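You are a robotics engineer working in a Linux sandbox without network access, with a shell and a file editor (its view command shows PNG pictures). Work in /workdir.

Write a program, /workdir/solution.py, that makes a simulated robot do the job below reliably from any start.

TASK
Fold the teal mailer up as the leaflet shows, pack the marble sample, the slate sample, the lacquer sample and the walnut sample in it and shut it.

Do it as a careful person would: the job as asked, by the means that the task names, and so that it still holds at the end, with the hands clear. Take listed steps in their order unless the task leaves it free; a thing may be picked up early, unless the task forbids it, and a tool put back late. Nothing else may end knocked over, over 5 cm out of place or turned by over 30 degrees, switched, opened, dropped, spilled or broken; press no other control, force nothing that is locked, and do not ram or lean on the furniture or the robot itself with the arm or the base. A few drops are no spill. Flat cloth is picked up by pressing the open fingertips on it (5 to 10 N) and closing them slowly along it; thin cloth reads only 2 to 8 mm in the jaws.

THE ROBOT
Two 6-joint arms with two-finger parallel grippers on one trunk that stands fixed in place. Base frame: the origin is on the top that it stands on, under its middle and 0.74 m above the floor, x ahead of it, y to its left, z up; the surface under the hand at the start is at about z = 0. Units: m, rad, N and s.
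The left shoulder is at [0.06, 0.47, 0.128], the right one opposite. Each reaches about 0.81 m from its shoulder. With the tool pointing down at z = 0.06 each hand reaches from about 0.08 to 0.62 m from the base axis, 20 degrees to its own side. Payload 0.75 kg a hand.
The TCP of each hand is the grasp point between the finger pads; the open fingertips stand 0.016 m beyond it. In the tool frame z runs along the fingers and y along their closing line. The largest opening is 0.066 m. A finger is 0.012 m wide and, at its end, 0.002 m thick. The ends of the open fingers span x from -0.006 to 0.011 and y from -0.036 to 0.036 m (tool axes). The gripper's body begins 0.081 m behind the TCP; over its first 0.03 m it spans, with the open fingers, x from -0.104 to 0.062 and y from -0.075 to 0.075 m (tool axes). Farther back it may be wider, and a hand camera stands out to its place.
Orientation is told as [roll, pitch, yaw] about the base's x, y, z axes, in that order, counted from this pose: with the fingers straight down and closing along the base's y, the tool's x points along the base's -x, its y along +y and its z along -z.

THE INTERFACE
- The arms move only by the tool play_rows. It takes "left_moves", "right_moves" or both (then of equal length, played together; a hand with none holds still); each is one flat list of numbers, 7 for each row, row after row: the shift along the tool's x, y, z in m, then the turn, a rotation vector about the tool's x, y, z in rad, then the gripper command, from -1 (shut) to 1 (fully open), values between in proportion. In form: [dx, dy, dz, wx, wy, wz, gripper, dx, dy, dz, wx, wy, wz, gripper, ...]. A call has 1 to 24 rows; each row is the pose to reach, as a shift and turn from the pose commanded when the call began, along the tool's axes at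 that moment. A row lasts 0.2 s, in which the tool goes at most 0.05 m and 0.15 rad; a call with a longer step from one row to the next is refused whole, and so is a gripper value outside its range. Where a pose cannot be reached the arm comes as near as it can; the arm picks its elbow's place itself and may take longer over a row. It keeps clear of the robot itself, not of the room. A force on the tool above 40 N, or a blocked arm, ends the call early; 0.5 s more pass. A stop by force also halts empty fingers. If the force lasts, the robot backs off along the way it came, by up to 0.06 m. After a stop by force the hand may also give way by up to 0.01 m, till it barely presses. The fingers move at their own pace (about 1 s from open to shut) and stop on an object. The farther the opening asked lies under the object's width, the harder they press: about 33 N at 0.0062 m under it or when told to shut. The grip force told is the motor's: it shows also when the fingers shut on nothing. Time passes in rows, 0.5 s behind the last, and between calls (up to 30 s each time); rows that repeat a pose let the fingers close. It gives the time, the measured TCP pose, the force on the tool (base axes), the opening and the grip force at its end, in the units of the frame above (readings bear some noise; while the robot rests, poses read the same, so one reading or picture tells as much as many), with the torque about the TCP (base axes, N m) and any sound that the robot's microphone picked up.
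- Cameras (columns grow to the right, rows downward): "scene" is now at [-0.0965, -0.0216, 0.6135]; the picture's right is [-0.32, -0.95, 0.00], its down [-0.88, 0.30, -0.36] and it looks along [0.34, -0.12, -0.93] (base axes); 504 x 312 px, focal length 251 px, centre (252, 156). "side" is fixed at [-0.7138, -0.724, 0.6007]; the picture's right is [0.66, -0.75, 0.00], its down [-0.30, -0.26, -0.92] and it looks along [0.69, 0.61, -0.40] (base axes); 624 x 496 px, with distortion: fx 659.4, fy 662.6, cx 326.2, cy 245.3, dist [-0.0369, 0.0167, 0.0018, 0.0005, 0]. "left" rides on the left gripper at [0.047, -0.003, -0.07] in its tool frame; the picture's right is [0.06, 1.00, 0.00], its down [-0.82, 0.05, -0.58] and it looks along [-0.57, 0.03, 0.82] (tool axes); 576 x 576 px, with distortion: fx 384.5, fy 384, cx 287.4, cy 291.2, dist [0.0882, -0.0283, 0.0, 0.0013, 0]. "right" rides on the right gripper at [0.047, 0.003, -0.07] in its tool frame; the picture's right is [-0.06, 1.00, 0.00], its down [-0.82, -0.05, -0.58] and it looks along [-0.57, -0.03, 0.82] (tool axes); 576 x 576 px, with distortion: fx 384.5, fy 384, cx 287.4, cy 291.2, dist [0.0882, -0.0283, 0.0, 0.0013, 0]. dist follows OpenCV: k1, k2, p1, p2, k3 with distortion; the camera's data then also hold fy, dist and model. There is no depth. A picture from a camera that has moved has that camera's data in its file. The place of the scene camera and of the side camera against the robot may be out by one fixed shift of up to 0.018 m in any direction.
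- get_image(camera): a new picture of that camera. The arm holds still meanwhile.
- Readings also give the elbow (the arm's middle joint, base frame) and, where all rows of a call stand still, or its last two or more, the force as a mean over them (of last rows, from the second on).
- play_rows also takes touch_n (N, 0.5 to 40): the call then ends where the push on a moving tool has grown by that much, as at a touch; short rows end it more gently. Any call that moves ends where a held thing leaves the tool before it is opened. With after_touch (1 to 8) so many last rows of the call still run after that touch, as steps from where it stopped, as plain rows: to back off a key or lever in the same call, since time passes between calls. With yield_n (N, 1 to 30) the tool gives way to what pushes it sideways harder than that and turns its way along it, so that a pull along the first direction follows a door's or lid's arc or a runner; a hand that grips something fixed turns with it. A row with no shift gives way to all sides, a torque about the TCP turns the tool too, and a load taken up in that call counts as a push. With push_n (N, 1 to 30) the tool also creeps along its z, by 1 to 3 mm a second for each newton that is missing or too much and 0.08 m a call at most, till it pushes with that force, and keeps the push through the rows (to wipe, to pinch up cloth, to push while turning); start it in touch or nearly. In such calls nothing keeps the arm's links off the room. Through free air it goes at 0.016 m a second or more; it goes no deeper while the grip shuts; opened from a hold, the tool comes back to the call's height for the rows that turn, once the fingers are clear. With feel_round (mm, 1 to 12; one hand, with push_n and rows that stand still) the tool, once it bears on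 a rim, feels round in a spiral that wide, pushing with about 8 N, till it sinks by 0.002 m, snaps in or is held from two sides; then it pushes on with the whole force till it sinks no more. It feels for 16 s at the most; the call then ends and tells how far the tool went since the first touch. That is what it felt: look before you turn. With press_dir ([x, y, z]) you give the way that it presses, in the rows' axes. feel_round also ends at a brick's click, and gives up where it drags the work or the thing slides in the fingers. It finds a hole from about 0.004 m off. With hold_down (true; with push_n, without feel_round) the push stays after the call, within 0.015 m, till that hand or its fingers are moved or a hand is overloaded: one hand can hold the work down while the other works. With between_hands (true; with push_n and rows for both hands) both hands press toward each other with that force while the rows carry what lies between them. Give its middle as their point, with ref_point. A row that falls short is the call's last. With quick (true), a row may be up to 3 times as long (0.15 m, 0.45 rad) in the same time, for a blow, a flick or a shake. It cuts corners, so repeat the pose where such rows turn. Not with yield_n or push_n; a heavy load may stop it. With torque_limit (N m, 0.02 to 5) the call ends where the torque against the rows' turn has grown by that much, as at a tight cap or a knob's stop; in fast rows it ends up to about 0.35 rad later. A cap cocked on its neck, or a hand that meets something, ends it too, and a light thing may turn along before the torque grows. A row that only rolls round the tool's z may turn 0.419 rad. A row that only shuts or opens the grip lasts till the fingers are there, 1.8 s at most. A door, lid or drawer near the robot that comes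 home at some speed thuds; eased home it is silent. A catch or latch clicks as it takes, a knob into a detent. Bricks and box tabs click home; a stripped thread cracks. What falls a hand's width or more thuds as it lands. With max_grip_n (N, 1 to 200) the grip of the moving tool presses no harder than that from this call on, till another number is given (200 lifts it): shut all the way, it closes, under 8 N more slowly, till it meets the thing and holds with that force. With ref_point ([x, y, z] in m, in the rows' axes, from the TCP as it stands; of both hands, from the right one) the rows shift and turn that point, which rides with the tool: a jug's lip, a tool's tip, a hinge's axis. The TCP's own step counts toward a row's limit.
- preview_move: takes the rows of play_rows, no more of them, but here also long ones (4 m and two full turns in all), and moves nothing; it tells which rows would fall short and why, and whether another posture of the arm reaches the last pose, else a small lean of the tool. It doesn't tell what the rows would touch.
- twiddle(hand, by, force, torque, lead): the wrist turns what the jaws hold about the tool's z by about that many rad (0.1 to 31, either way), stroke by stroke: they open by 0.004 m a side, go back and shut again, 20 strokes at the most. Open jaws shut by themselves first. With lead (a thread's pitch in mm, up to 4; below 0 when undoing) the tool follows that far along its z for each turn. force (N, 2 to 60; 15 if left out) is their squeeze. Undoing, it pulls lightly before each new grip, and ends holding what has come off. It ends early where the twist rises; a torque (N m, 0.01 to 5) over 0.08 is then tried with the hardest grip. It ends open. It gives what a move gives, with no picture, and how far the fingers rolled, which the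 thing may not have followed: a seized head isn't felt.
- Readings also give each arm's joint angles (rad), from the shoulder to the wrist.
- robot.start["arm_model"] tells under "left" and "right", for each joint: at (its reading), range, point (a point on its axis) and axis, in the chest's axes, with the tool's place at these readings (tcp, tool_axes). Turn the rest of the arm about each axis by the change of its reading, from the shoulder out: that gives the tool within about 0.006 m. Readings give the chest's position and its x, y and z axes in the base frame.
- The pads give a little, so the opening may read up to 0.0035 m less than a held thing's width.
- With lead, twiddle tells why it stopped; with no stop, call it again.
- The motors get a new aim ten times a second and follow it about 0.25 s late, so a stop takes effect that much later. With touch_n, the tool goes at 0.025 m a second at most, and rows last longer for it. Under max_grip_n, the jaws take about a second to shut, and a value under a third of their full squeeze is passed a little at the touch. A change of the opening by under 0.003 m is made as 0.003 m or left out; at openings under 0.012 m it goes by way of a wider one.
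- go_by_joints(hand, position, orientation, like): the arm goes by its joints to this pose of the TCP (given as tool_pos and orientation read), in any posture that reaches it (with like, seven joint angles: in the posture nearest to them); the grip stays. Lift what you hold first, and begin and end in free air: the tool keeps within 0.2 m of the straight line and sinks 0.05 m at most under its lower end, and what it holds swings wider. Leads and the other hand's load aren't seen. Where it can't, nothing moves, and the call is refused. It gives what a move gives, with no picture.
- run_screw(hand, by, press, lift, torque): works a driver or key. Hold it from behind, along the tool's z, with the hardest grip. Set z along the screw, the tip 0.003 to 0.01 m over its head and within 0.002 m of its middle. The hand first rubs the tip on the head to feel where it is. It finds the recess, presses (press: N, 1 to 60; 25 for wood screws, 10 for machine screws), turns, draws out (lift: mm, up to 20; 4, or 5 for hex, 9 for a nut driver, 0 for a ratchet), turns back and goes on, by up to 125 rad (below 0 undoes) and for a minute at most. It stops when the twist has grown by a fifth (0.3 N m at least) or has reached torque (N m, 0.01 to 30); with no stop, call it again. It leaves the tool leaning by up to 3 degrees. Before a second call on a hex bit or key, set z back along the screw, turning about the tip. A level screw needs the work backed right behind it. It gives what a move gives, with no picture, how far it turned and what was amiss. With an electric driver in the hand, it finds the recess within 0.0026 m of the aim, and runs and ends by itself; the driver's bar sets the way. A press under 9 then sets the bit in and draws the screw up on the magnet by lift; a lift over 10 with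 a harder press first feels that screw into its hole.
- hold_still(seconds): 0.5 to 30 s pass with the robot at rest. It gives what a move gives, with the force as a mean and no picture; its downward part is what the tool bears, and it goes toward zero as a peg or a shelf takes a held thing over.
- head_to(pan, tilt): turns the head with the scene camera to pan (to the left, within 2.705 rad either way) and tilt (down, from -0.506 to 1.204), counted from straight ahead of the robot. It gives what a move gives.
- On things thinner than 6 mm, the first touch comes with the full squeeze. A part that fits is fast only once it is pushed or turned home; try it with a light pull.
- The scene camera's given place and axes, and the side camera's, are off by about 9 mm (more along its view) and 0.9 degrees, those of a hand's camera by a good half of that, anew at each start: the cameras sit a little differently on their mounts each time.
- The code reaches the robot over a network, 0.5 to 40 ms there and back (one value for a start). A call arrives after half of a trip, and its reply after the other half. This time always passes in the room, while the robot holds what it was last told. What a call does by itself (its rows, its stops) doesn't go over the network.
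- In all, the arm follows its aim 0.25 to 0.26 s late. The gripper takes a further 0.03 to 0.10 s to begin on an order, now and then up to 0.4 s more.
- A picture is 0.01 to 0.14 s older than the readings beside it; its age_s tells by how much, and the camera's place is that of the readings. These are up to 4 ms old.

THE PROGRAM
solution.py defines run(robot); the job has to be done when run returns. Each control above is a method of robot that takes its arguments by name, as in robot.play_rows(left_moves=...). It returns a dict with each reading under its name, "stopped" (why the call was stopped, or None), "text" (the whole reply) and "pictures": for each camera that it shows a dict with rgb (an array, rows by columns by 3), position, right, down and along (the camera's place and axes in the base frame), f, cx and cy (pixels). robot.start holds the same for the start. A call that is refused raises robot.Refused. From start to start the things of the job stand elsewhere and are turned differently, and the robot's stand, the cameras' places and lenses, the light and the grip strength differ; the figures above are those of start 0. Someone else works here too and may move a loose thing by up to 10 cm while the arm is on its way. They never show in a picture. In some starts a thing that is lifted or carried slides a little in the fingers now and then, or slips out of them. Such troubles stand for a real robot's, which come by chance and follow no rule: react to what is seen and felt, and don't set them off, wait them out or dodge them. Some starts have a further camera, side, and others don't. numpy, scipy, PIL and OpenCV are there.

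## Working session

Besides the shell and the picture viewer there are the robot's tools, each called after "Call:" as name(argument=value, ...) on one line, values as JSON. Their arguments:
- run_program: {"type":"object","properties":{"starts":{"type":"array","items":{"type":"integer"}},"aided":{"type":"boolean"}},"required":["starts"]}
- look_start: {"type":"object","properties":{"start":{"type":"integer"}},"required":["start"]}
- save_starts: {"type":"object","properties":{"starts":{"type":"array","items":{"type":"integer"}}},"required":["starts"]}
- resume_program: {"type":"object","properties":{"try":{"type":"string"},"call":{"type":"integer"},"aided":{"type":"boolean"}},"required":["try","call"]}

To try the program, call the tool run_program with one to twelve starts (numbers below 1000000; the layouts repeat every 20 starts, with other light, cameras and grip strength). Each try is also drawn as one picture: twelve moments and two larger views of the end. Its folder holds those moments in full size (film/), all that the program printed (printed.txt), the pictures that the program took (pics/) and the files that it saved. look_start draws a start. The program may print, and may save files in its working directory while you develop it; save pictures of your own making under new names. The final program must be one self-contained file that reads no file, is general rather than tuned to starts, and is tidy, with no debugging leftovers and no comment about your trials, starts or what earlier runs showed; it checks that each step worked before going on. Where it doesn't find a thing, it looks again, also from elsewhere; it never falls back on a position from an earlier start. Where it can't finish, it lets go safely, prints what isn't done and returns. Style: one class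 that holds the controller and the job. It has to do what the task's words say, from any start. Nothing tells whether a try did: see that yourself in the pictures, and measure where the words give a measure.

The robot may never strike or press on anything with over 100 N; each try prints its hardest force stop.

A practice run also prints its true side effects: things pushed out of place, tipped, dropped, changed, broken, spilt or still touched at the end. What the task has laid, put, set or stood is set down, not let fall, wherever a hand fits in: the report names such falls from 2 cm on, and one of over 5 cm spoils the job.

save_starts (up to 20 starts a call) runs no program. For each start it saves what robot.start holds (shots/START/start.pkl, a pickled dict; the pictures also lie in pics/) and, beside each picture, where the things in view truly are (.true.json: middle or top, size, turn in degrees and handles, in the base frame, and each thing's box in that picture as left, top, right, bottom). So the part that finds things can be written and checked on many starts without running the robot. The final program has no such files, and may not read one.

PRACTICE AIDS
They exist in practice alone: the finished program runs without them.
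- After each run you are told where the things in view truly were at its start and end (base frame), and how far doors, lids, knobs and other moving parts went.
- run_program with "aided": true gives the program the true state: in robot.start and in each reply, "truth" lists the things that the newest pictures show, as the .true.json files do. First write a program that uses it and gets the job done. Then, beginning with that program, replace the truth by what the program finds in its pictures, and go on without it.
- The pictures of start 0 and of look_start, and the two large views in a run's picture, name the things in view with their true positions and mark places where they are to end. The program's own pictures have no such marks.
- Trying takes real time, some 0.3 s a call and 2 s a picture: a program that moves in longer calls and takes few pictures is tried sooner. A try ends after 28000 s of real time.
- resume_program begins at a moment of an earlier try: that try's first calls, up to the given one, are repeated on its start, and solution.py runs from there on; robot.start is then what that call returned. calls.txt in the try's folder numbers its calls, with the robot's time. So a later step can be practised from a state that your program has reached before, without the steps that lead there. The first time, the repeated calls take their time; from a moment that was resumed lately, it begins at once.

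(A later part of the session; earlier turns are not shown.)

Call:
run_program(starts=[0,1,2,3,4,5,6,7], aided=true)

```text
start 0: the program ran to its end; ended at 730 s after 503 calls; force stops 0; side effects: none; picture: runs/067_start0/film.png
truly, at the start (base frame, m): teal mailer middle [0.125, 0.146, 0.002], turned -92.0 degrees; marble sample middle [0.141, -0.23, 0.014], turned 179.0 degrees; teal mailer inside top [0.129, 0.146, 0.003], turned -92.0 degrees; slate sample middle [0.056, -0.318, 0.014], turned 179.0 degrees; lacquer sample middle [0.063, -0.225, 0.014], turned 173.0 degrees; walnut sample middle [0.134, -0.324, 0.014], turned 173.0 degrees; fingertip towel middle [0.454, 0.679, 0.019], its own corners [[0.475, 0.755, 0.003], [0.546, 0.674, 0.003], [0.334, 0.617, 0.003], [0.465, 0.736, 0.029]], 33% lying open; teal mailer left lid wing middle [0.315, 0.249, 0.002], turned to 0.0 degrees (shut 90.0, open 0.0); blue pyjama top middle [0.324, -0.4, 0.029], its own corners (two of the hem, then the upper outer ends) [[0.372, -0.42, 0.002], [0.306, -0.414, 0.001], [0.238, -0.42, 0.001], [0.389, -0.362, 0.001]], the middle of its top edge [0.269, -0.385, 0.022], 20% lying open; fingertip towel middle [0.28, 0.71, 0.023], its own corners [[0.336, 0.695, 0.003], [0.292, 0.608, 0.003], [0.227, 0.621, 0.003], [0.358, 0.745, 0.003]], 27% lying open; teal mailer left back ear middle [0.222, 0.265, 0.002], turned to 0.0 degrees (shut 90.0, open 0.0); teal mailer left inner wall middle [0.133, 0.345, 0.002], turned to 0.0 degrees (shut 90.0, open 0.0); teal mailer left wall top middle [0.132, 0.311, 0.002], turned to 0.0 degrees (shut 90.0, open 0.0); sample board middle [0.098, -0.274, 0.005], turned 176.0 degrees; teal mailer left outer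 wall middle [0.13, 0.276, 0.002], turned to 0.0 degrees (shut 90.0, open 0.0); teal mailer tuck flap middle [0.397, 0.135, 0.002], turned to -0.0 degrees (shut 90.0, open 0.0)
truly, at the end (base frame, m): teal mailer middle [0.239, 0.069, 0.002], turned -89.0 degrees; marble sample middle [0.141, -0.23, 0.014], turned 179.0 degrees; teal mailer inside top [0.243, 0.069, 0.003], turned -89.0 degrees; slate sample middle [0.056, -0.318, 0.014], turned 179.0 degrees; lacquer sample middle [0.063, -0.225, 0.014], turned 173.0 degrees; walnut sample middle [0.134, -0.324, 0.014], turned 173.0 degrees; sample board middle [0.098, -0.274, 0.005], turned 176.0 degrees; teal mailer right wall top middle [0.24, -0.026, 0.065], turned to 80.1 degrees (shut 90.0, open 0.0); teal mailer right outer wall middle [0.24, -0.03, 0.033], turned to 89.6 degrees (shut 90.0, open 0.0); teal mailer right inner wall middle [0.24, -0.023, 0.035], turned to 99.1 degrees (shut 90.0, open 0.0); teal mailer right lid wing middle [0.302, -0.041, 0.125], turned to 1.1 degrees (shut 90.0, open 0.0); blue pyjama top middle [0.324, -0.4, 0.029], its own corners (two of the hem, then the upper outer ends) [[0.372, -0.42, 0.002], [0.306, -0.414, 0.001], [0.238, -0.42, 0.001], [0.389, -0.362, 0.001]], the middle of its top edge [0.269, -0.385, 0.022], 20% lying open; teal mailer right back ear middle [0.274, -0.026, 0.032], turned to 89.6 degrees (shut 90.0, open 0.0); teal mailer left lid wing middle [0.3, 0.18, 0.125], turned to 0.1 degrees (shut 90.0, open 0.0); teal mailer front wall middle [0.178, 0.068, 0.033], turned to 90.7 degrees (shut 90.0, open 0.0); teal mailer left wall top middle [0.238, 0.164, 0.065], turned to 80.8 degrees (shut 90.0, open 0.0)
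truly, parts that move: teal mailer left lid wing turns from 90 (shut) to 0 (open) degrees: 0 at the start, 0 to 0.1 on the way, 0.1 at the end; teal mailer left back ear turns from 90 (shut) to 0 (open) degrees: 0 at the start, -17.5 to 152.7 on the way, 89.5 at the end; teal mailer left inner wall turns from 90 (shut) to 0 (open) degrees: 0 at the start, -0.1 to 114.2 on the way, 98.5 at the end; teal mailer left wall top turns from 90 (shut) to 0 (open) degrees: 0 at the start, 0 to 98.6 on the way, 80.8 at the end; teal mailer left outer wall turns from 90 (shut) to 0 (open) degrees: 0 at the start, -0.1 to 90.4 on the way, 89.6 at the end; teal mailer tuck flap turns from 90 (shut) to 0 (open) degrees: -0 at the start, -1.5 to -0 on the way, -0.9 at the end; teal mailer right outer wall turns from 90 (shut) to 0 (open) degrees: 0 at the start, -0.1 to 90.6 on the way, 89.6 at the end; teal mailer right back ear turns from 90 (shut) to 0 (open) degrees: 0 at the start, -37.6 to 159.4 on the way, 89.6 at the end

start 1: the program ran to its end; ended at 1219 s after 842 calls; force stops 0; side effects: none; picture: runs/067_start1/film.png
truly, at the start (base frame, m): teal mailer middle [0.065, 0.177, 0.002], turned -85.0 degrees; marble sample middle [0.039, -0.116, 0.014], turned -92.0 degrees; teal mailer inside top [0.069, 0.177, 0.003], turned -85.0 degrees; slate sample middle [0.126, -0.202, 0.014], turned -92.0 degrees; lacquer sample middle [0.033, -0.194, 0.014], turned -98.0 degrees; walnut sample middle [0.133, -0.124, 0.014], turned -98.0 degrees; teal mailer right lid wing middle [0.258, 0.081, 0.002], turned to 0.0 degrees (shut 90.0, open 0.0); teal mailer tuck flap middle [0.336, 0.198, 0.002], turned to -0.0 degrees (shut 90.0, open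 0.0); teal mailer lid middle [0.249, 0.191, 0.002], turned to -0.0 degrees (shut 90.0, open 0.0); teal mailer right back ear middle [0.166, 0.062, 0.002], turned to 0.0 degrees (shut 90.0, open 0.0); mailer leaflet middle [0.532, 0.238, 0.133], turned -100.0 degrees; blue pyjama top middle [0.324, -0.4, 0.029], its own corners (two of the hem, then the upper outer ends) [[0.372, -0.42, 0.002], [0.306, -0.414, 0.001], [0.238, -0.42, 0.001], [0.389, -0.362, 0.001]], the middle of its top edge [0.269, -0.385, 0.022], 20% lying open; teal mailer back wall middle [0.158, 0.184, 0.002], turned to -0.0 degrees (shut 90.0, open 0.0); sample board middle [0.083, -0.159, 0.005], turned -95.0 degrees; teal mailer right wall top middle [0.078, 0.012, 0.002], turned to 0.0 degrees (shut 90.0, open 0.0); teal mailer right outer wall middle [0.075, 0.047, 0.002], turned to 0.0 degrees (shut 90.0, open 0.0)
truly, at the end (base frame, m): teal mailer middle [0.24, 0.066, 0.002], turned -90.0 degrees; marble sample middle [0.275, 0.105, 0.011], turned -177.0 degrees; teal mailer inside top [0.244, 0.066, 0.003], turned -90.0 degrees; slate sample middle [0.278, 0.031, 0.011], turned 0.0 degrees; lacquer sample middle [0.223, 0.103, 0.011], turned 180.0 degrees; walnut sample middle [0.223, 0.031, 0.011], turned -1.0 degrees; blue pyjama top middle [0.324, -0.4, 0.029], its own corners (two of the hem, then the upper outer ends) [[0.372, -0.42, 0.002], [0.306, -0.414, 0.001], [0.238, -0.42, 0.001], [0.389, -0.362, 0.001]], the middle of its top edge [0.269, -0.385, 0.022], 20% lying open; mailer leaflet middle [0.532, 0.238, 0.133], turned -100.0 degrees; teal mailer left wall top middle [0.24, 0.162, 0.065], turned to 81.5 degrees (shut 90.0, open 0.0); fingertip towel middle [0.28,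 0.71, 0.023], its own corners [[0.336, 0.695, 0.003], [0.292, 0.608, 0.003], [0.227, 0.621, 0.003], [0.358, 0.745, 0.003]], 27% lying open; teal mailer left back ear middle [0.274, 0.162, 0.031], turned to 89.6 degrees (shut 90.0, open 0.0); teal mailer left outer wall middle [0.24, 0.165, 0.033], turned to 89.6 degrees (shut 90.0, open 0.0); fingertip towel middle [0.454, 0.679, 0.019], its own corners [[0.475, 0.755, 0.003], [0.546, 0.674, 0.003], [0.334, 0.617, 0.003], [0.465, 0.736, 0.029]], 33% lying open; teal mailer left inner wall middle [0.24, 0.158, 0.035], turned to 97.8 degrees (shut 90.0, open 0.0); teal mailer left lid wing middle [0.241, 0.154, 0.039], turned to 89.1 degrees (shut 90.0, open 0.0); teal mailer left front ear middle [0.206, 0.161, 0.032], turned to 89.5 degrees (shut 90.0, open 0.0)
truly, parts that move: teal mailer right lid wing turns from 90 (shut) to 0 (open) degrees: 0 at the start, 0 to 155.4 on the way, 89.1 at the end; teal mailer tuck flap turns from 90 (shut) to 0 (open) degrees: -0 at the start, -1.6 to 120.8 on the way, 88.2 at the end; teal mailer lid turns from 90 (shut) to 0 (open) degrees: -0 at the start, -6.1 to 91.4 on the way, 91.4 at the end; teal mailer right back ear turns from 90 (shut) to 0 (open) degrees: 0 at the start, -34.3 to 154.9 on the way, 89.6 at the end; teal mailer back wall turns from 90 (shut) to 0 (open) degrees: -0 at the start, -0 to 149 on the way, 90.8 at the end; teal mailer right wall top turns from 90 (shut) to 0 (open) degrees: 0 at the start, -1.2 to 98.8 on the way, 80.7 at the end; teal mailer right outer wall turns from 90 (shut) to 0 (open) degrees: 0 at the start, -0.1 to 91 on the way, 89.6 at the end; teal mailer front wall turns from 90 (shut) to 0 (open) degrees: 0 at the start, -0.1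 to 148.1 on the way, 89.3 at the end

start 2: the program ran to its end; ended at 1159 s after 811 calls; force stops 1, the hardest at 40 N; side effects: none; picture: runs/067_start2/film.png
truly, at the start (base frame, m): teal mailer middle [0.103, 0.174, 0.002], turned -103.0 degrees; marble sample middle [0.26, -0.118, 0.014], turned -173.0 degrees; teal mailer inside top [0.107, 0.173, 0.003], turned -103.0 degrees; slate sample middle [0.189, -0.216, 0.014], turned -173.0 degrees; lacquer sample middle [0.182, -0.123, 0.014], turned -179.0 degrees; walnut sample middle [0.266, -0.211, 0.014], turned -179.0 degrees; teal mailer tuck flap middle [0.367, 0.111, 0.002], turned to -0.0 degrees (shut 90.0, open 0.0); teal mailer lid middle [0.282, 0.132, 0.002], turned to -0.0 degrees (shut 90.0, open 0.0); mailer leaflet middle [0.534, 0.164, 0.133], turned -83.0 degrees; teal mailer right lid wing middle [0.257, 0.024, 0.002], turned to 0.0 degrees (shut 90.0, open 0.0); teal mailer left lid wing middle [0.309, 0.239, 0.002], turned to 0.0 degrees (shut 90.0, open 0.0); teal mailer back wall middle [0.193, 0.153, 0.002], turned to -0.0 degrees (shut 90.0, open 0.0); sample board middle [0.224, -0.167, 0.005], turned -176.0 degrees; teal mailer right back ear middle [0.163, 0.034, 0.002], turned to 0.0 degrees (shut 90.0, open 0.0); teal mailer left back ear middle [0.22, 0.272, 0.002], turned to 0.0 degrees (shut 90.0, open 0.0); blue pyjama top middle [0.324, -0.4, 0.029], its own corners (two of the hem, then the upper outer ends) [[0.372, -0.42, 0.002], [0.306, -0.414, 0.001], [0.238, -0.42, 0.001], [0.389, -0.362, 0.001]], the middle of its top edge [0.269, -0.385, 0.022], 20% lying open
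truly, at the end (base frame, m): teal mailer middle [0.241, 0.065, 0.002], turned -89.0 degrees; marble sample middle [0.265, 0.101, 0.011], turned 92.0 degrees; teal mailer inside top [0.245, 0.065, 0.003], turned -89.0 degrees; slate sample middle [0.275, 0.028, 0.011], turned -180.0 degrees; lacquer sample middle [0.229, 0.028, 0.011], turned -90.0 degrees; walnut sample middle [0.216, 0.099, 0.011], turned -178.0 degrees; blue pyjama top middle [0.324, -0.4, 0.029], its own corners (two of the hem, then the upper outer ends) [[0.372, -0.42, 0.002], [0.306, -0.414, 0.001], [0.238, -0.42, 0.001], [0.389, -0.362, 0.001]], the middle of its top edge [0.269, -0.385, 0.022], 20% lying open; teal mailer left wall top middle [0.24, 0.16, 0.065], turned to 81.8 degrees (shut 90.0, open 0.0); teal mailer left back ear middle [0.273, 0.16, 0.031], turned to 89.6 degrees (shut 90.0, open 0.0); teal mailer left outer wall middle [0.239, 0.163, 0.033], turned to 89.6 degrees (shut 90.0, open 0.0); fingertip towel middle [0.28, 0.71, 0.023], its own corners [[0.336, 0.695, 0.003], [0.292, 0.608, 0.003], [0.227, 0.621, 0.003], [0.358, 0.745, 0.003]], 27% lying open; teal mailer left inner wall middle [0.24, 0.156, 0.034], turned to 97.5 degrees (shut 90.0, open 0.0); teal mailer left lid wing middle [0.24, 0.152, 0.039], turned to 89.1 degrees (shut 90.0, open 0.0); teal mailer left front ear middle [0.205, 0.159, 0.032], turned to 89.5 degrees (shut 90.0, open 0.0); fingertip towel middle [0.454, 0.679, 0.019], its own corners [[0.475, 0.755, 0.003], [0.546, 0.674, 0.003], [0.334, 0.617, 0.003], [0.464, 0.736, 0.029]], 33% lying open; sample board middle [0.227, -0.164, 0.005], turned -176.0 degrees
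truly, parts that move: teal mailer tuck flap turns from 90 (shut) to 0 (open) degrees: -0 at the start, -1.1 to 123.3 on the way, 88.3 at the end; teal mailer lid turns from 90 (shut) to 0 (open) degrees: -0 at the start, -5.7 to 91.3 on the way, 91.3 at the end; teal mailer right lid wing turns from 90 (shut) to 0 (open) degrees: 0 at the start, 0 to 157.4 on the way, 89 at the end; teal mailer left lid wing turns from 90 (shut) to 0 (open) degrees: 0 at the start, 0 to 155.5 on the way, 89.1 at the end; teal mailer back wall turns from 90 (shut) to 0 (open) degrees: -0 at the start, -0 to 149.1 on the way, 90.9 at the end; teal mailer right back ear turns from 90 (shut) to 0 (open) degrees: 0 at the start, -35.2 to 154.9 on the way, 89.6 at the end; teal mailer left back ear turns from 90 (shut) to 0 (open) degrees: 0 at the start, -15 to 158 on the way, 89.6 at the end; teal mailer right outer wall turns from 90 (shut) to 0 (open) degrees: 0 at the start, -0.1 to 90.6 on the way, 89.6 at the end

start 3: the program ran to its end; ended at 1142 s after 793 calls; force stops 0; side effects: none; picture: runs/067_start3/film.png
truly, at the start (base frame, m): teal mailer middle [0.12, 0.161, 0.002], turned -106.0 degrees; marble sample middle [0.151, -0.228, 0.014], turned 0.0 degrees; teal mailer inside top [0.124, 0.16, 0.003], turned -106.0 degrees; slate sample middle [0.233, -0.138, 0.014], turned 0.0 degrees; lacquer sample middle [0.229, -0.232, 0.014], turned -6.0 degrees; walnut sample middle [0.155, -0.135, 0.014], turned -6.0 degrees; mailer leaflet middle [0.522, 0.028, 0.133], turned -106.0 degrees; teal mailer tuck flap middle [0.382, 0.086, 0.002], turned to -0.0 degrees (shut 90.0, open 0.0); teal mailer lid middle [0.298, 0.11, 0.002], turned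 to -0.0 degrees (shut 90.0, open 0.0); teal mailer right lid wing middle [0.268, 0.004, 0.002], turned to 0.0 degrees (shut 90.0, open 0.0); blue pyjama top middle [0.324, -0.4, 0.029], its own corners (two of the hem, then the upper outer ends) [[0.372, -0.42, 0.002], [0.306, -0.414, 0.001], [0.238, -0.42, 0.001], [0.389, -0.362, 0.001]], the middle of its top edge [0.269, -0.385, 0.022], 20% lying open; teal mailer back wall middle [0.21, 0.135, 0.002], turned to -0.0 degrees (shut 90.0, open 0.0); teal mailer left lid wing middle [0.329, 0.216, 0.002], turned to 0.0 degrees (shut 90.0, open 0.0); teal mailer right back ear middle [0.175, 0.018, 0.002], turned to 0.0 degrees (shut 90.0, open 0.0); teal mailer left back ear middle [0.242, 0.253, 0.002], turned to 0.0 degrees (shut 90.0, open 0.0); teal mailer right outer wall middle [0.085, 0.036, 0.002], turned to 0.0 degrees (shut 90.0, open 0.0)
truly, at the end (base frame, m): teal mailer middle [0.239, 0.064, 0.002], turned -91.0 degrees; marble sample middle [0.274, 0.099, 0.011], turned 180.0 degrees; teal mailer inside top [0.243, 0.064, 0.003], turned -91.0 degrees; slate sample middle [0.269, 0.028, 0.011], turned -90.0 degrees; lacquer sample middle [0.219, 0.097, 0.011], turned -1.0 degrees; walnut sample middle [0.214, 0.029, 0.011], turned -1.0 degrees; blue pyjama top middle [0.324, -0.4, 0.029], its own corners (two of the hem, then the upper outer ends) [[0.372, -0.42, 0.002], [0.306, -0.414, 0.001], [0.238, -0.42, 0.001], [0.389, -0.362, 0.001]], the middle of its top edge [0.269, -0.385, 0.022], 20% lying open; teal mailer left wall top middle [0.24, 0.159, 0.065], turned to 80.2 degrees (shut 90.0, open 0.0); teal mailer left back ear middle [0.273, 0.159, 0.031], turned to 89.6 degrees (shut 90.0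, open 0.0); teal mailer left outer wall middle [0.24, 0.162, 0.033], turned to 89.6 degrees (shut 90.0, open 0.0); fingertip towel middle [0.28, 0.71, 0.023], its own corners [[0.336, 0.695, 0.003], [0.292, 0.608, 0.003], [0.227, 0.621, 0.003], [0.358, 0.745, 0.003]], 27% lying open; teal mailer left inner wall middle [0.24, 0.155, 0.035], turned to 99.1 degrees (shut 90.0, open 0.0); teal mailer left lid wing middle [0.24, 0.151, 0.039], turned to 89.1 degrees (shut 90.0, open 0.0); fingertip towel middle [0.454, 0.679, 0.019], its own corners [[0.475, 0.755, 0.003], [0.546, 0.674, 0.003], [0.334, 0.617, 0.003], [0.464, 0.736, 0.029]], 33% lying open; teal mailer left front ear middle [0.205, 0.159, 0.032], turned to 89.5 degrees (shut 90.0, open 0.0); sample board middle [0.192, -0.183, 0.005], turned -3.0 degrees
truly, parts that move: teal mailer tuck flap turns from 90 (shut) to 0 (open) degrees: -0 at the start, -1.6 to 121.4 on the way, 88.6 at the end; teal mailer lid turns from 90 (shut) to 0 (open) degrees: -0 at the start, -5.8 to 91 on the way, 91 at the end; teal mailer right lid wing turns from 90 (shut) to 0 (open) degrees: 0 at the start, 0 to 157.1 on the way, 89.1 at the end; teal mailer back wall turns from 90 (shut) to 0 (open) degrees: -0 at the start, -0 to 149.6 on the way, 91.2 at the end; teal mailer left lid wing turns from 90 (shut) to 0 (open) degrees: 0 at the start, 0 to 156 on the way, 89.1 at the end; teal mailer right back ear turns from 90 (shut) to 0 (open) degrees: 0 at the start, -35.7 to 158.8 on the way, 89.6 at the end; teal mailer left back ear turns from 90 (shut) to 0 (open) degrees: 0 at the start, -16.4 to 153.3 on the way, 89.6 at the end; teal mailer right outer wall turns from 90 (shut) to 0 (open) degrees: 0 at the start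, -0.1 to 91.1 on the way, 89.6 at the end

start 4: the program ran to its end; ended at 1140 s after 770 calls; force stops 0; side effects: none; picture: runs/067_start4/film.png
truly, at the start (base frame, m): teal mailer middle [0.047, 0.176, 0.002], turned -113.0 degrees; marble sample middle [0.229, -0.119, 0.014], turned 174.0 degrees; teal mailer inside top [0.051, 0.175, 0.003], turned -113.0 degrees; slate sample middle [0.137, -0.2, 0.014], turned 174.0 degrees; lacquer sample middle [0.151, -0.108, 0.014], turned 168.0 degrees; walnut sample middle [0.214, -0.212, 0.014], turned 168.0 degrees; mailer leaflet middle [0.471, 0.101, 0.133], turned -85.0 degrees; teal mailer tuck flap middle [0.299, 0.072, 0.002], turned to -0.0 degrees (shut 90.0, open 0.0); teal mailer lid middle [0.218, 0.105, 0.002], turned to -0.0 degrees (shut 90.0, open 0.0); teal mailer left lid wing middle [0.261, 0.207, 0.002], turned to 0.0 degrees (shut 90.0, open 0.0); teal mailer right lid wing middle [0.176, 0.003, 0.002], turned to 0.0 degrees (shut 90.0, open 0.0); teal mailer back wall middle [0.133, 0.141, 0.002], turned to -0.0 degrees (shut 90.0, open 0.0); sample board middle [0.183, -0.16, 0.005], turned 171.0 degrees; teal mailer left back ear middle [0.179, 0.254, 0.002], turned to 0.0 degrees (shut 90.0, open 0.0); teal mailer right back ear middle [0.085, 0.028, 0.002], turned to 0.0 degrees (shut 90.0, open 0.0); blue pyjama top middle [0.274, -0.4, 0.029], its own corners (two of the hem, then the upper outer ends) [[0.322, -0.42, 0.002], [0.256, -0.414, 0.001], [0.188, -0.42, 0.001], [0.339, -0.362, 0.001]], the middle of its top edge [0.219, -0.385, 0.022], 20% lying open
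truly, at the end (base frame, m): teal mailer middle [0.244, 0.072, 0.002], turned -90.0 degrees; marble sample middle [0.28, 0.11, 0.011], turned -180.0 degrees; teal mailer inside top [0.248, 0.072, 0.003], turned -90.0 degrees; slate sample middle [0.282, 0.037, 0.011], turned 180.0 degrees; lacquer sample middle [0.229, 0.107, 0.011], turned -89.0 degrees; walnut sample middle [0.224, 0.036, 0.011], turned -179.0 degrees; blue pyjama top middle [0.274, -0.4, 0.029], its own corners (two of the hem, then the upper outer ends) [[0.322, -0.42, 0.002], [0.256, -0.414, 0.001], [0.188, -0.42, 0.001], [0.339, -0.362, 0.001]], the middle of its top edge [0.219, -0.385, 0.022], 20% lying open; fingertip towel middle [0.404, 0.679, 0.019], its own corners [[0.425, 0.755, 0.003], [0.496, 0.674, 0.003], [0.284, 0.617, 0.003], [0.415, 0.736, 0.029]], 33% lying open; teal mailer left wall top middle [0.244, 0.167, 0.065], turned to 82.5 degrees (shut 90.0, open 0.0); teal mailer left back ear middle [0.277, 0.167, 0.031], turned to 89.6 degrees (shut 90.0, open 0.0); teal mailer left outer wall middle [0.244, 0.17, 0.033], turned to 89.6 degrees (shut 90.0, open 0.0); fingertip towel middle [0.23, 0.71, 0.023], its own corners [[0.286, 0.695, 0.003], [0.242, 0.608, 0.003], [0.177, 0.621, 0.003], [0.308, 0.745, 0.003]], 27% lying open; teal mailer left inner wall middle [0.244, 0.163, 0.034], turned to 96.8 degrees (shut 90.0, open 0.0); teal mailer left lid wing middle [0.244, 0.159, 0.039], turned to 89.1 degrees (shut 90.0, open 0.0); teal mailer left front ear middle [0.209, 0.167, 0.032], turned to 89.5 degrees (shut 90.0, open 0.0); sample board middle [0.183, -0.16, 0.005], turned 171.0 degrees
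truly, parts that move: teal mailer tuck flap turns from 90 (shut) to 0 (open) degrees: -0 at the start, -0.7 to 120.1 on the way, 88.4 at the end; teal mailer lid turns from 90 (shut) to 0 (open) degrees: -0 at the start, -4.7 to 91.2 on the way, 91.1 at the end; teal mailer left lid wing turns from 90 (shut) to 0 (open) degrees: 0 at the start, 0 to 155.8 on the way, 89.1 at the end; teal mailer right lid wing turns from 90 (shut) to 0 (open) degrees: 0 at the start, 0 to 156.2 on the way, 89.1 at the end; teal mailer back wall turns from 90 (shut) to 0 (open) degrees: -0 at the start, -0 to 148.3 on the way, 91.2 at the end; teal mailer left back ear turns from 90 (shut) to 0 (open) degrees: 0 at the start, -13.2 to 154.7 on the way, 89.6 at the end; teal mailer right back ear turns from 90 (shut) to 0 (open) degrees: 0 at the start, -32.3 to 158.2 on the way, 89.6 at the end; teal mailer right outer wall turns from 90 (shut) to 0 (open) degrees: 0 at the start, -0.1 to 90.6 on the way, 89.6 at the end

start 5: the program ran to its end; ended at 1188 s after 821 calls; force stops 0; side effects: none; picture: runs/067_start5/film.png
truly, at the start (base frame, m): teal mailer middle [0.035, 0.182, 0.002], turned -72.0 degrees; marble sample middle [0.161, -0.223, 0.014], turned 9.0 degrees; teal mailer inside top [0.039, 0.183, 0.003], turned -72.0 degrees; slate sample middle [0.229, -0.121, 0.014], turned 9.0 degrees; lacquer sample middle [0.239, -0.215, 0.014], turned 3.0 degrees; walnut sample middle [0.151, -0.129, 0.014], turned 3.0 degrees; teal mailer right lid wing middle [0.246, 0.134, 0.002], turned to 0.0 degrees (shut 90.0, open 0.0); mailer leaflet middle [0.544, 0.041, 0.133], turned -90.0 degrees; blue pyjama top middle [0.324, -0.4, 0.029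], its own corners (two of the hem, then the upper outer ends) [[0.372, -0.42, 0.002], [0.306, -0.414, 0.001], [0.238, -0.42, 0.001], [0.389, -0.362, 0.001]], the middle of its top edge [0.269, -0.385, 0.022], 20% lying open; sample board middle [0.195, -0.172, 0.005], turned 6.0 degrees; teal mailer tuck flap middle [0.294, 0.266, 0.002], turned to -0.0 degrees (shut 90.0, open 0.0); teal mailer right back ear middle [0.16, 0.094, 0.002], turned to 0.0 degrees (shut 90.0, open 0.0); teal mailer lid middle [0.211, 0.239, 0.002], turned to -0.0 degrees (shut 90.0, open 0.0); teal mailer back wall middle [0.124, 0.21, 0.002], turned to -0.0 degrees (shut 90.0, open 0.0); teal mailer right wall top middle [0.086, 0.025, 0.002], turned to 0.0 degrees (shut 90.0, open 0.0); teal mailer right inner wall middle [0.097, -0.008, 0.002], turned to 0.0 degrees (shut 90.0, open 0.0)
truly, at the end (base frame, m): teal mailer middle [0.238, 0.073, 0.002], turned -90.0 degrees; marble sample middle [0.271, 0.112, 0.011], turned 0.0 degrees; teal mailer inside top [0.242, 0.073, 0.003], turned -90.0 degrees; slate sample middle [0.268, 0.039, 0.011], turned -88.0 degrees; lacquer sample middle [0.217, 0.111, 0.011], turned 0.0 degrees; walnut sample middle [0.218, 0.037, 0.011], turned 0.0 degrees; blue pyjama top middle [0.324, -0.4, 0.029], its own corners (two of the hem, then the upper outer ends) [[0.372, -0.42, 0.002], [0.306, -0.414, 0.001], [0.238, -0.42, 0.001], [0.389, -0.362, 0.001]], the middle of its top edge [0.269, -0.385, 0.022], 20% lying open; teal mailer left wall top middle [0.238, 0.168, 0.065], turned to 80.4 degrees (shut 90.0, open 0.0); fingertip towel middle [0.28, 0.71, 0.023], its own corners [[0.336, 0.695, 0.003], [0.292, 0.608, 0.003], [0.227, 0.621,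 0.003], [0.358, 0.745, 0.003]], 27% lying open; teal mailer left back ear middle [0.272, 0.168, 0.031], turned to 89.6 degrees (shut 90.0, open 0.0); teal mailer left outer wall middle [0.238, 0.172, 0.033], turned to 89.6 degrees (shut 90.0, open 0.0); teal mailer left inner wall middle [0.238, 0.165, 0.035], turned to 98.8 degrees (shut 90.0, open 0.0); teal mailer left lid wing middle [0.239, 0.16, 0.039], turned to 89.1 degrees (shut 90.0, open 0.0); fingertip towel middle [0.454, 0.679, 0.019], its own corners [[0.475, 0.755, 0.003], [0.546, 0.674, 0.003], [0.334, 0.617, 0.003], [0.464, 0.736, 0.029]], 33% lying open; teal mailer left front ear middle [0.204, 0.168, 0.032], turned to 89.6 degrees (shut 90.0, open 0.0); sample board middle [0.196, -0.17, 0.005], turned 6.0 degrees
truly, parts that move: teal mailer right lid wing turns from 90 (shut) to 0 (open) degrees: 0 at the start, 0 to 154.9 on the way, 89.1 at the end; teal mailer tuck flap turns from 90 (shut) to 0 (open) degrees: -0 at the start, -1.2 to 122.5 on the way, 88.1 at the end; teal mailer right back ear turns from 90 (shut) to 0 (open) degrees: 0 at the start, -35 to 157 on the way, 89.6 at the end; teal mailer lid turns from 90 (shut) to 0 (open) degrees: -0 at the start, -5.8 to 91.5 on the way, 91.5 at the end; teal mailer back wall turns from 90 (shut) to 0 (open) degrees: -0 at the start, -0 to 149.2 on the way, 90.7 at the end; teal mailer right wall top turns from 90 (shut) to 0 (open) degrees: 0 at the start, 0 to 99 on the way, 80.1 at the end; teal mailer right inner wall turns from 90 (shut) to 0 (open) degrees: 0 at the start, 0 to 115.6 on the way, 99.1 at the end; teal mailer right outer wall turns from 90 (shut) to 0 (open) degrees: 0 at the start, -0.1 to 91.2 on the way, 89.6 at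 the end

start 6: the program ran to its end; ended at 1143 s after 764 calls; force stops 0; side effects: none; picture: runs/067_start6/film.png
truly, at the start (base frame, m): teal mailer middle [0.119, 0.174, 0.002], turned -118.0 degrees; marble sample middle [0.074, -0.129, 0.014], turned -96.0 degrees; teal mailer inside top [0.123, 0.172, 0.003], turned -118.0 degrees; slate sample middle [0.154, -0.221, 0.014], turned -96.0 degrees; lacquer sample middle [0.062, -0.206, 0.014], turned -102.0 degrees; walnut sample middle [0.167, -0.144, 0.014], turned -102.0 degrees; teal mailer tuck flap middle [0.359, 0.046, 0.002], turned to -0.0 degrees (shut 90.0, open 0.0); teal mailer lid middle [0.282, 0.087, 0.002], turned to -0.0 degrees (shut 90.0, open 0.0); mailer leaflet middle [0.524, 0.154, 0.133], turned -90.0 degrees; teal mailer left lid wing middle [0.335, 0.184, 0.002], turned to 0.0 degrees (shut 90.0, open 0.0); teal mailer back wall middle [0.201, 0.13, 0.002], turned to -0.0 degrees (shut 90.0, open 0.0); teal mailer right lid wing middle [0.231, -0.011, 0.002], turned to 0.0 degrees (shut 90.0, open 0.0); teal mailer left back ear middle [0.258, 0.239, 0.002], turned to 0.0 degrees (shut 90.0, open 0.0); teal mailer right back ear middle [0.143, 0.023, 0.002], turned to 0.0 degrees (shut 90.0, open 0.0); teal mailer left outer wall middle [0.18, 0.289, 0.002], turned to 0.0 degrees (shut 90.0, open 0.0); blue pyjama top middle [0.324, -0.4, 0.029], its own corners (two of the hem, then the upper outer ends) [[0.372, -0.42, 0.002], [0.306, -0.414, 0.001], [0.238, -0.42, 0.001], [0.389, -0.362, 0.001]], the middle of its top edge [0.269, -0.385, 0.022], 20% lying open
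truly, at the end (base frame, m): teal mailer middle [0.238, 0.07, 0.002], turned -89.0 degrees; marble sample middle [0.277, 0.108, 0.011], turned 1.0 degrees; teal mailer inside top [0.242, 0.07, 0.003], turned -89.0 degrees; slate sample middle [0.274, 0.035, 0.011], turned -178.0 degrees; lacquer sample middle [0.217, 0.107, 0.011], turned 2.0 degrees; walnut sample middle [0.217, 0.033, 0.011], turned 1.0 degrees; blue pyjama top middle [0.324, -0.4, 0.029], its own corners (two of the hem, then the upper outer ends) [[0.372, -0.42, 0.002], [0.306, -0.414, 0.001], [0.238, -0.42, 0.001], [0.389, -0.362, 0.001]], the middle of its top edge [0.269, -0.385, 0.022], 20% lying open; teal mailer left wall top middle [0.236, 0.166, 0.065], turned to 80.7 degrees (shut 90.0, open 0.0); fingertip towel middle [0.28, 0.71, 0.023], its own corners [[0.336, 0.695, 0.003], [0.292, 0.608, 0.003], [0.227, 0.621, 0.003], [0.358, 0.745, 0.003]], 27% lying open; teal mailer left back ear middle [0.27, 0.166, 0.031], turned to 89.6 degrees (shut 90.0, open 0.0); teal mailer left outer wall middle [0.236, 0.169, 0.033], turned to 89.6 degrees (shut 90.0, open 0.0); fingertip towel middle [0.454, 0.679, 0.019], its own corners [[0.475, 0.755, 0.003], [0.546, 0.674, 0.003], [0.334, 0.617, 0.003], [0.464, 0.736, 0.029]], 33% lying open; teal mailer left inner wall middle [0.236, 0.162, 0.035], turned to 98.6 degrees (shut 90.0, open 0.0); teal mailer left lid wing middle [0.237, 0.158, 0.039], turned to 89.1 degrees (shut 90.0, open 0.0); teal mailer left front ear middle [0.202, 0.165, 0.032], turned to 89.5 degrees (shut 90.0, open 0.0); mailer leaflet middle [0.524, 0.154, 0.133], turned -90.0 degrees
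truly, parts that move: teal mailer tuck flap turns from 90 (shut) to 0 (open) degrees: -0 at the start, -1.2 to 119.5 on the way, 88.1 at the end; teal mailer lid turns from 90 (shut) to 0 (open) degrees: -0 at the start, -5.5 to 91.5 on the way, 91.5 at the end; teal mailer left lid wing turns from 90 (shut) to 0 (open) degrees: 0 at the start, 0 to 155.8 on the way, 89.1 at the end; teal mailer back wall turns from 90 (shut) to 0 (open) degrees: -0 at the start, -0 to 149.1 on the way, 91.1 at the end; teal mailer right lid wing turns from 90 (shut) to 0 (open) degrees: 0 at the start, 0 to 154.3 on the way, 89.1 at the end; teal mailer left back ear turns from 90 (shut) to 0 (open) degrees: 0 at the start, -14.9 to 153.5 on the way, 89.6 at the end; teal mailer right back ear turns from 90 (shut) to 0 (open) degrees: 0 at the start, -34.4 to 156.7 on the way, 89.6 at the end; teal mailer left outer wall turns from 90 (shut) to 0 (open) degrees: 0 at the start, -0.1 to 90.4 on the way, 89.6 at the end

start 7: the program ran to its end; ended at 1211 s after 826 calls; force stops 0; side effects: none; picture: runs/067_start7/film.png
truly, at the start (base frame, m): teal mailer middle [0.047, 0.174, 0.002], turned -107.0 degrees; marble sample middle [0.042, -0.13, 0.014], turned -79.0 degrees; teal mailer inside top [0.05, 0.173, 0.003], turned -107.0 degrees; slate sample middle [0.146, -0.195, 0.014], turned -79.0 degrees; lacquer sample middle [0.053, -0.208, 0.014], turned -85.0 degrees; walnut sample middle [0.135, -0.118, 0.014], turned -85.0 degrees; blue pyjama top middle [0.324, -0.4, 0.029], its own corners (two of the hem, then the upper outer ends) [[0.372, -0.42, 0.002], [0.306, -0.414, 0.001], [0.238, -0.42, 0.001], [0.389, -0.362, 0.001]], the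 middle of its top edge [0.269, -0.385, 0.022], 20% lying open; teal mailer tuck flap middle [0.307, 0.095, 0.002], turned to -0.0 degrees (shut 90.0, open 0.0); teal mailer lid middle [0.223, 0.12, 0.002], turned to -0.0 degrees (shut 90.0, open 0.0); teal mailer right lid wing middle [0.192, 0.014, 0.002], turned to 0.0 degrees (shut 90.0, open 0.0); mailer leaflet middle [0.551, 0.221, 0.133], turned -96.0 degrees; teal mailer left lid wing middle [0.256, 0.226, 0.002], turned to 0.0 degrees (shut 90.0, open 0.0); teal mailer back wall middle [0.136, 0.147, 0.002], turned to -0.0 degrees (shut 90.0, open 0.0); teal mailer right back ear middle [0.099, 0.03, 0.002], turned to 0.0 degrees (shut 90.0, open 0.0); teal mailer left back ear middle [0.17, 0.264, 0.002], turned to 0.0 degrees (shut 90.0, open 0.0); sample board middle [0.094, -0.163, 0.005], turned -82.0 degrees
truly, at the end (base frame, m): teal mailer middle [0.239, 0.068, 0.002], turned -90.0 degrees; marble sample middle [0.277, 0.105, 0.011], turned -176.0 degrees; teal mailer inside top [0.243, 0.068, 0.003], turned -90.0 degrees; slate sample middle [0.278, 0.031, 0.011], turned 0.0 degrees; lacquer sample middle [0.219, 0.103, 0.011], turned 0.0 degrees; walnut sample middle [0.217, 0.032, 0.011], turned 176.0 degrees; blue pyjama top middle [0.324, -0.4, 0.029], its own corners (two of the hem, then the upper outer ends) [[0.372, -0.42, 0.002], [0.306, -0.414, 0.001], [0.238, -0.42, 0.001], [0.389, -0.362, 0.001]], the middle of its top edge [0.269, -0.385, 0.022], 20% lying open; teal mailer left wall top middle [0.239, 0.163, 0.065], turned to 88.9 degrees (shut 90.0, open 0.0); fingertip towel middle [0.28, 0.71, 0.023], its own corners [[0.336, 0.695, 0.003], [0.292, 0.608, 0.003], [0.227, 0.621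, 0.003], [0.358, 0.745, 0.003]], 27% lying open; teal mailer left back ear middle [0.273, 0.163, 0.031], turned to 89.6 degrees (shut 90.0, open 0.0); teal mailer left outer wall middle [0.239, 0.166, 0.033], turned to 89.6 degrees (shut 90.0, open 0.0); teal mailer left inner wall middle [0.239, 0.159, 0.034], turned to 90.5 degrees (shut 90.0, open 0.0); teal mailer left lid wing middle [0.24, 0.155, 0.039], turned to 89.1 degrees (shut 90.0, open 0.0); fingertip towel middle [0.454, 0.679, 0.019], its own corners [[0.475, 0.755, 0.003], [0.546, 0.674, 0.003], [0.334, 0.617, 0.003], [0.465, 0.736, 0.029]], 33% lying open; teal mailer left front ear middle [0.205, 0.163, 0.032], turned to 89.5 degrees (shut 90.0, open 0.0); mailer leaflet middle [0.551, 0.221, 0.133], turned -96.0 degrees
truly, parts that move: teal mailer tuck flap turns from 90 (shut) to 0 (open) degrees: -0 at the start, -1.1 to 117.7 on the way, 88.2 at the end; teal mailer lid turns from 90 (shut) to 0 (open) degrees: -0 at the start, -5.7 to 91.4 on the way, 91.4 at the end; teal mailer right lid wing turns from 90 (shut) to 0 (open) degrees: 0 at the start, 0 to 154.7 on the way, 89.1 at the end; teal mailer left lid wing turns from 90 (shut) to 0 (open) degrees: 0 at the start, 0 to 155.1 on the way, 89.1 at the end; teal mailer back wall turns from 90 (shut) to 0 (open) degrees: -0 at the start, -0 to 149.6 on the way, 90.8 at the end; teal mailer right back ear turns from 90 (shut) to 0 (open) degrees: 0 at the start, -35.9 to 155.7 on the way, 89.6 at the end; teal mailer left back ear turns from 90 (shut) to 0 (open) degrees: 0 at the start, -16.3 to 156.7 on the way, 89.6 at the end; teal mailer right outer wall turns from 90 (shut) to 0 (open) degrees: 0 at the start, -0.1 to 91 on the way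, 89.6 at the end
```

```bash
cd /workdir; tail -25 runs/067_start0/log.txt | cut -c1-200; for i in 1 2 3 4 5 6 7; do echo "== $i"; grep -E "Trying|Not done|packed and shut|CRASH|route|stopped|short" runs/067_start$i/log.txt | cut -c1-190; done
```

```text
MARK fold_the_left_wall call 480 t 702.5
L 485 carry<hold_for [241  71   0] e [ 0.1  1.4 -0.5] s86  TILT 1
L 495 contents<make_room [238  70   1] e [-1.4  1.2 -0.1] s81  
MARK bring_the_mailer_to_the_samples call 496 t 722.5
B 497 scene  w91 (-5 -2 y-2) m91 (0 -5 y-2) l90 (-4 3 y2) s87 (-4 -1 y1) ?58
B 503 right  m61 (-2 4 y0)
CRASH Traceback (most recent call last):
  File "solution.py", line 1677, in go_on
    try: s.do_job()
         ~~~~~~~~^^
  File "solution.py", line 1590, in do_job
    while waiting and s.attempt(*waiting[0]):
                      ~~~~~~~~~^^^^^^^^^^^^^
  File "solution.py", line 1672, in attempt
    ok = MailerPacker.attempt(s, words, step, *rest); s.mark(re.sub(r'\W+', '_', words)); return ok
  File "solution.py", line 1559, in attempt
    step(*arguments)
    ~~~~^^^^^^^^^^^^
  File "solution.py", line 1407, in pack
    tilt = s.pick(lying.pop(name), lying.values())
  File "solution.py", line 1349, in pick
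    s.mirages += [block.middle] * (block.score < .75)
                 ~~~~~~~~~~~~~~~^~~~~~~~~~~~~~~~~~~~~
TypeError: can't multiply sequence by non-int of type 'numpy.bool'

== 1
  !! 148 approach<press_on right hand short: row 5 (row 5: the arm can't take that pose from this posture; short by 0.003 m and 0.052 rad)
  !! 154 reach<bear right hand short: row 5 (row 5: joint 5 at its end (1 is at the shoulder); short by 0.006 m and 0.035 rad)
  !! 156 bear<bear right hand short: row 3 (row 3: joint 4 at its end (1 is at the shoulder); short by 0.022 m and 0.14 rad)
Trying to raise the front wall: the right hand cannot get there.
  !! 168 park<regroup right hand short: row 20 (row 20: the arm can't take that pose from this posture; short by 0.01 m and 0.07 rad)
Trying to raise the front wall: the right hand cannot get there.
  !! 176 park<regroup right hand short: row 1 (row 1: the arm can't take that pose from this posture; short by 0.015 m and 0.052 rad)
Trying to raise the front wall: the right hand cannot get there.
  !! 390 roll<fold_side stopped in row 6 (right hand): the held thing left the tool
  !! 531 roll<fold_side stopped in row 6 (left hand): the held thing left the tool
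Trying to shut the lid: the lid does not stay shut.
The mailer is packed and shut.
== 2
  !! 96 slide<lay_straight stopped in row 3 (right hand): the force on the tool passed its limit at 40 N (the readings are from after the stop)
  !! 374 roll<fold_side stopped in row 6 (right hand): the held thing left the tool
  !! 512 roll<fold_side stopped in row 6 (left hand): the held thing left the tool
  !! 516 roll<fold_side stopped in row 6 (left hand): the held thing left the tool
  route approach<put right cost 1.2 ends 19 23
The mailer is packed and shut.
== 3
  !! 353 roll<fold_side stopped in row 6 (right hand): the held thing left the tool
  !! 493 roll<fold_side stopped in row 6 (left hand): the held thing left the tool
  !! 497 roll<fold_side stopped in row 6 (left hand): the held thing left the tool
  route approach<grip_lid left cost 1.0 ends 39 38
Trying to shut the lid: the lid does not stay shut.
The mailer is packed and shut.
== 4
  !! 480 roll<fold_side stopped in row 6 (left hand): the held thing left the tool
Trying to shut the lid: the lid does not stay shut.
The mailer is packed and shut.
== 5
  !! 493 roll<fold_side stopped in row 6 (left hand): the held thing left the tool
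  !! 497 roll<fold_side stopped in row 6 (left hand): the held thing left the tool
  !! 759 draw_back<shut_lid stopped in row 2 (left hand): the held thing left the tool
Trying to shut the lid: the lid does not stay shut.
The mailer is packed and shut.
== 6
  !! 348 roll<fold_side stopped in row 3 (right hand): the held thing left the tool
  !! 351 roll<fold_side stopped in row 6 (right hand): the held thing left the tool
  !! 489 roll<fold_side stopped in row 6 (left hand): the held thing left the tool
The mailer is packed and shut.
== 7
  !! 349 roll<fold_side stopped in row 6 (right hand): the held thing left the tool
  !! 491 roll<fold_side stopped in row 6 (left hand): the held thing left the tool
Trying to shut the lid: the lid does not stay shut.
The mailer is packed and shut.
```

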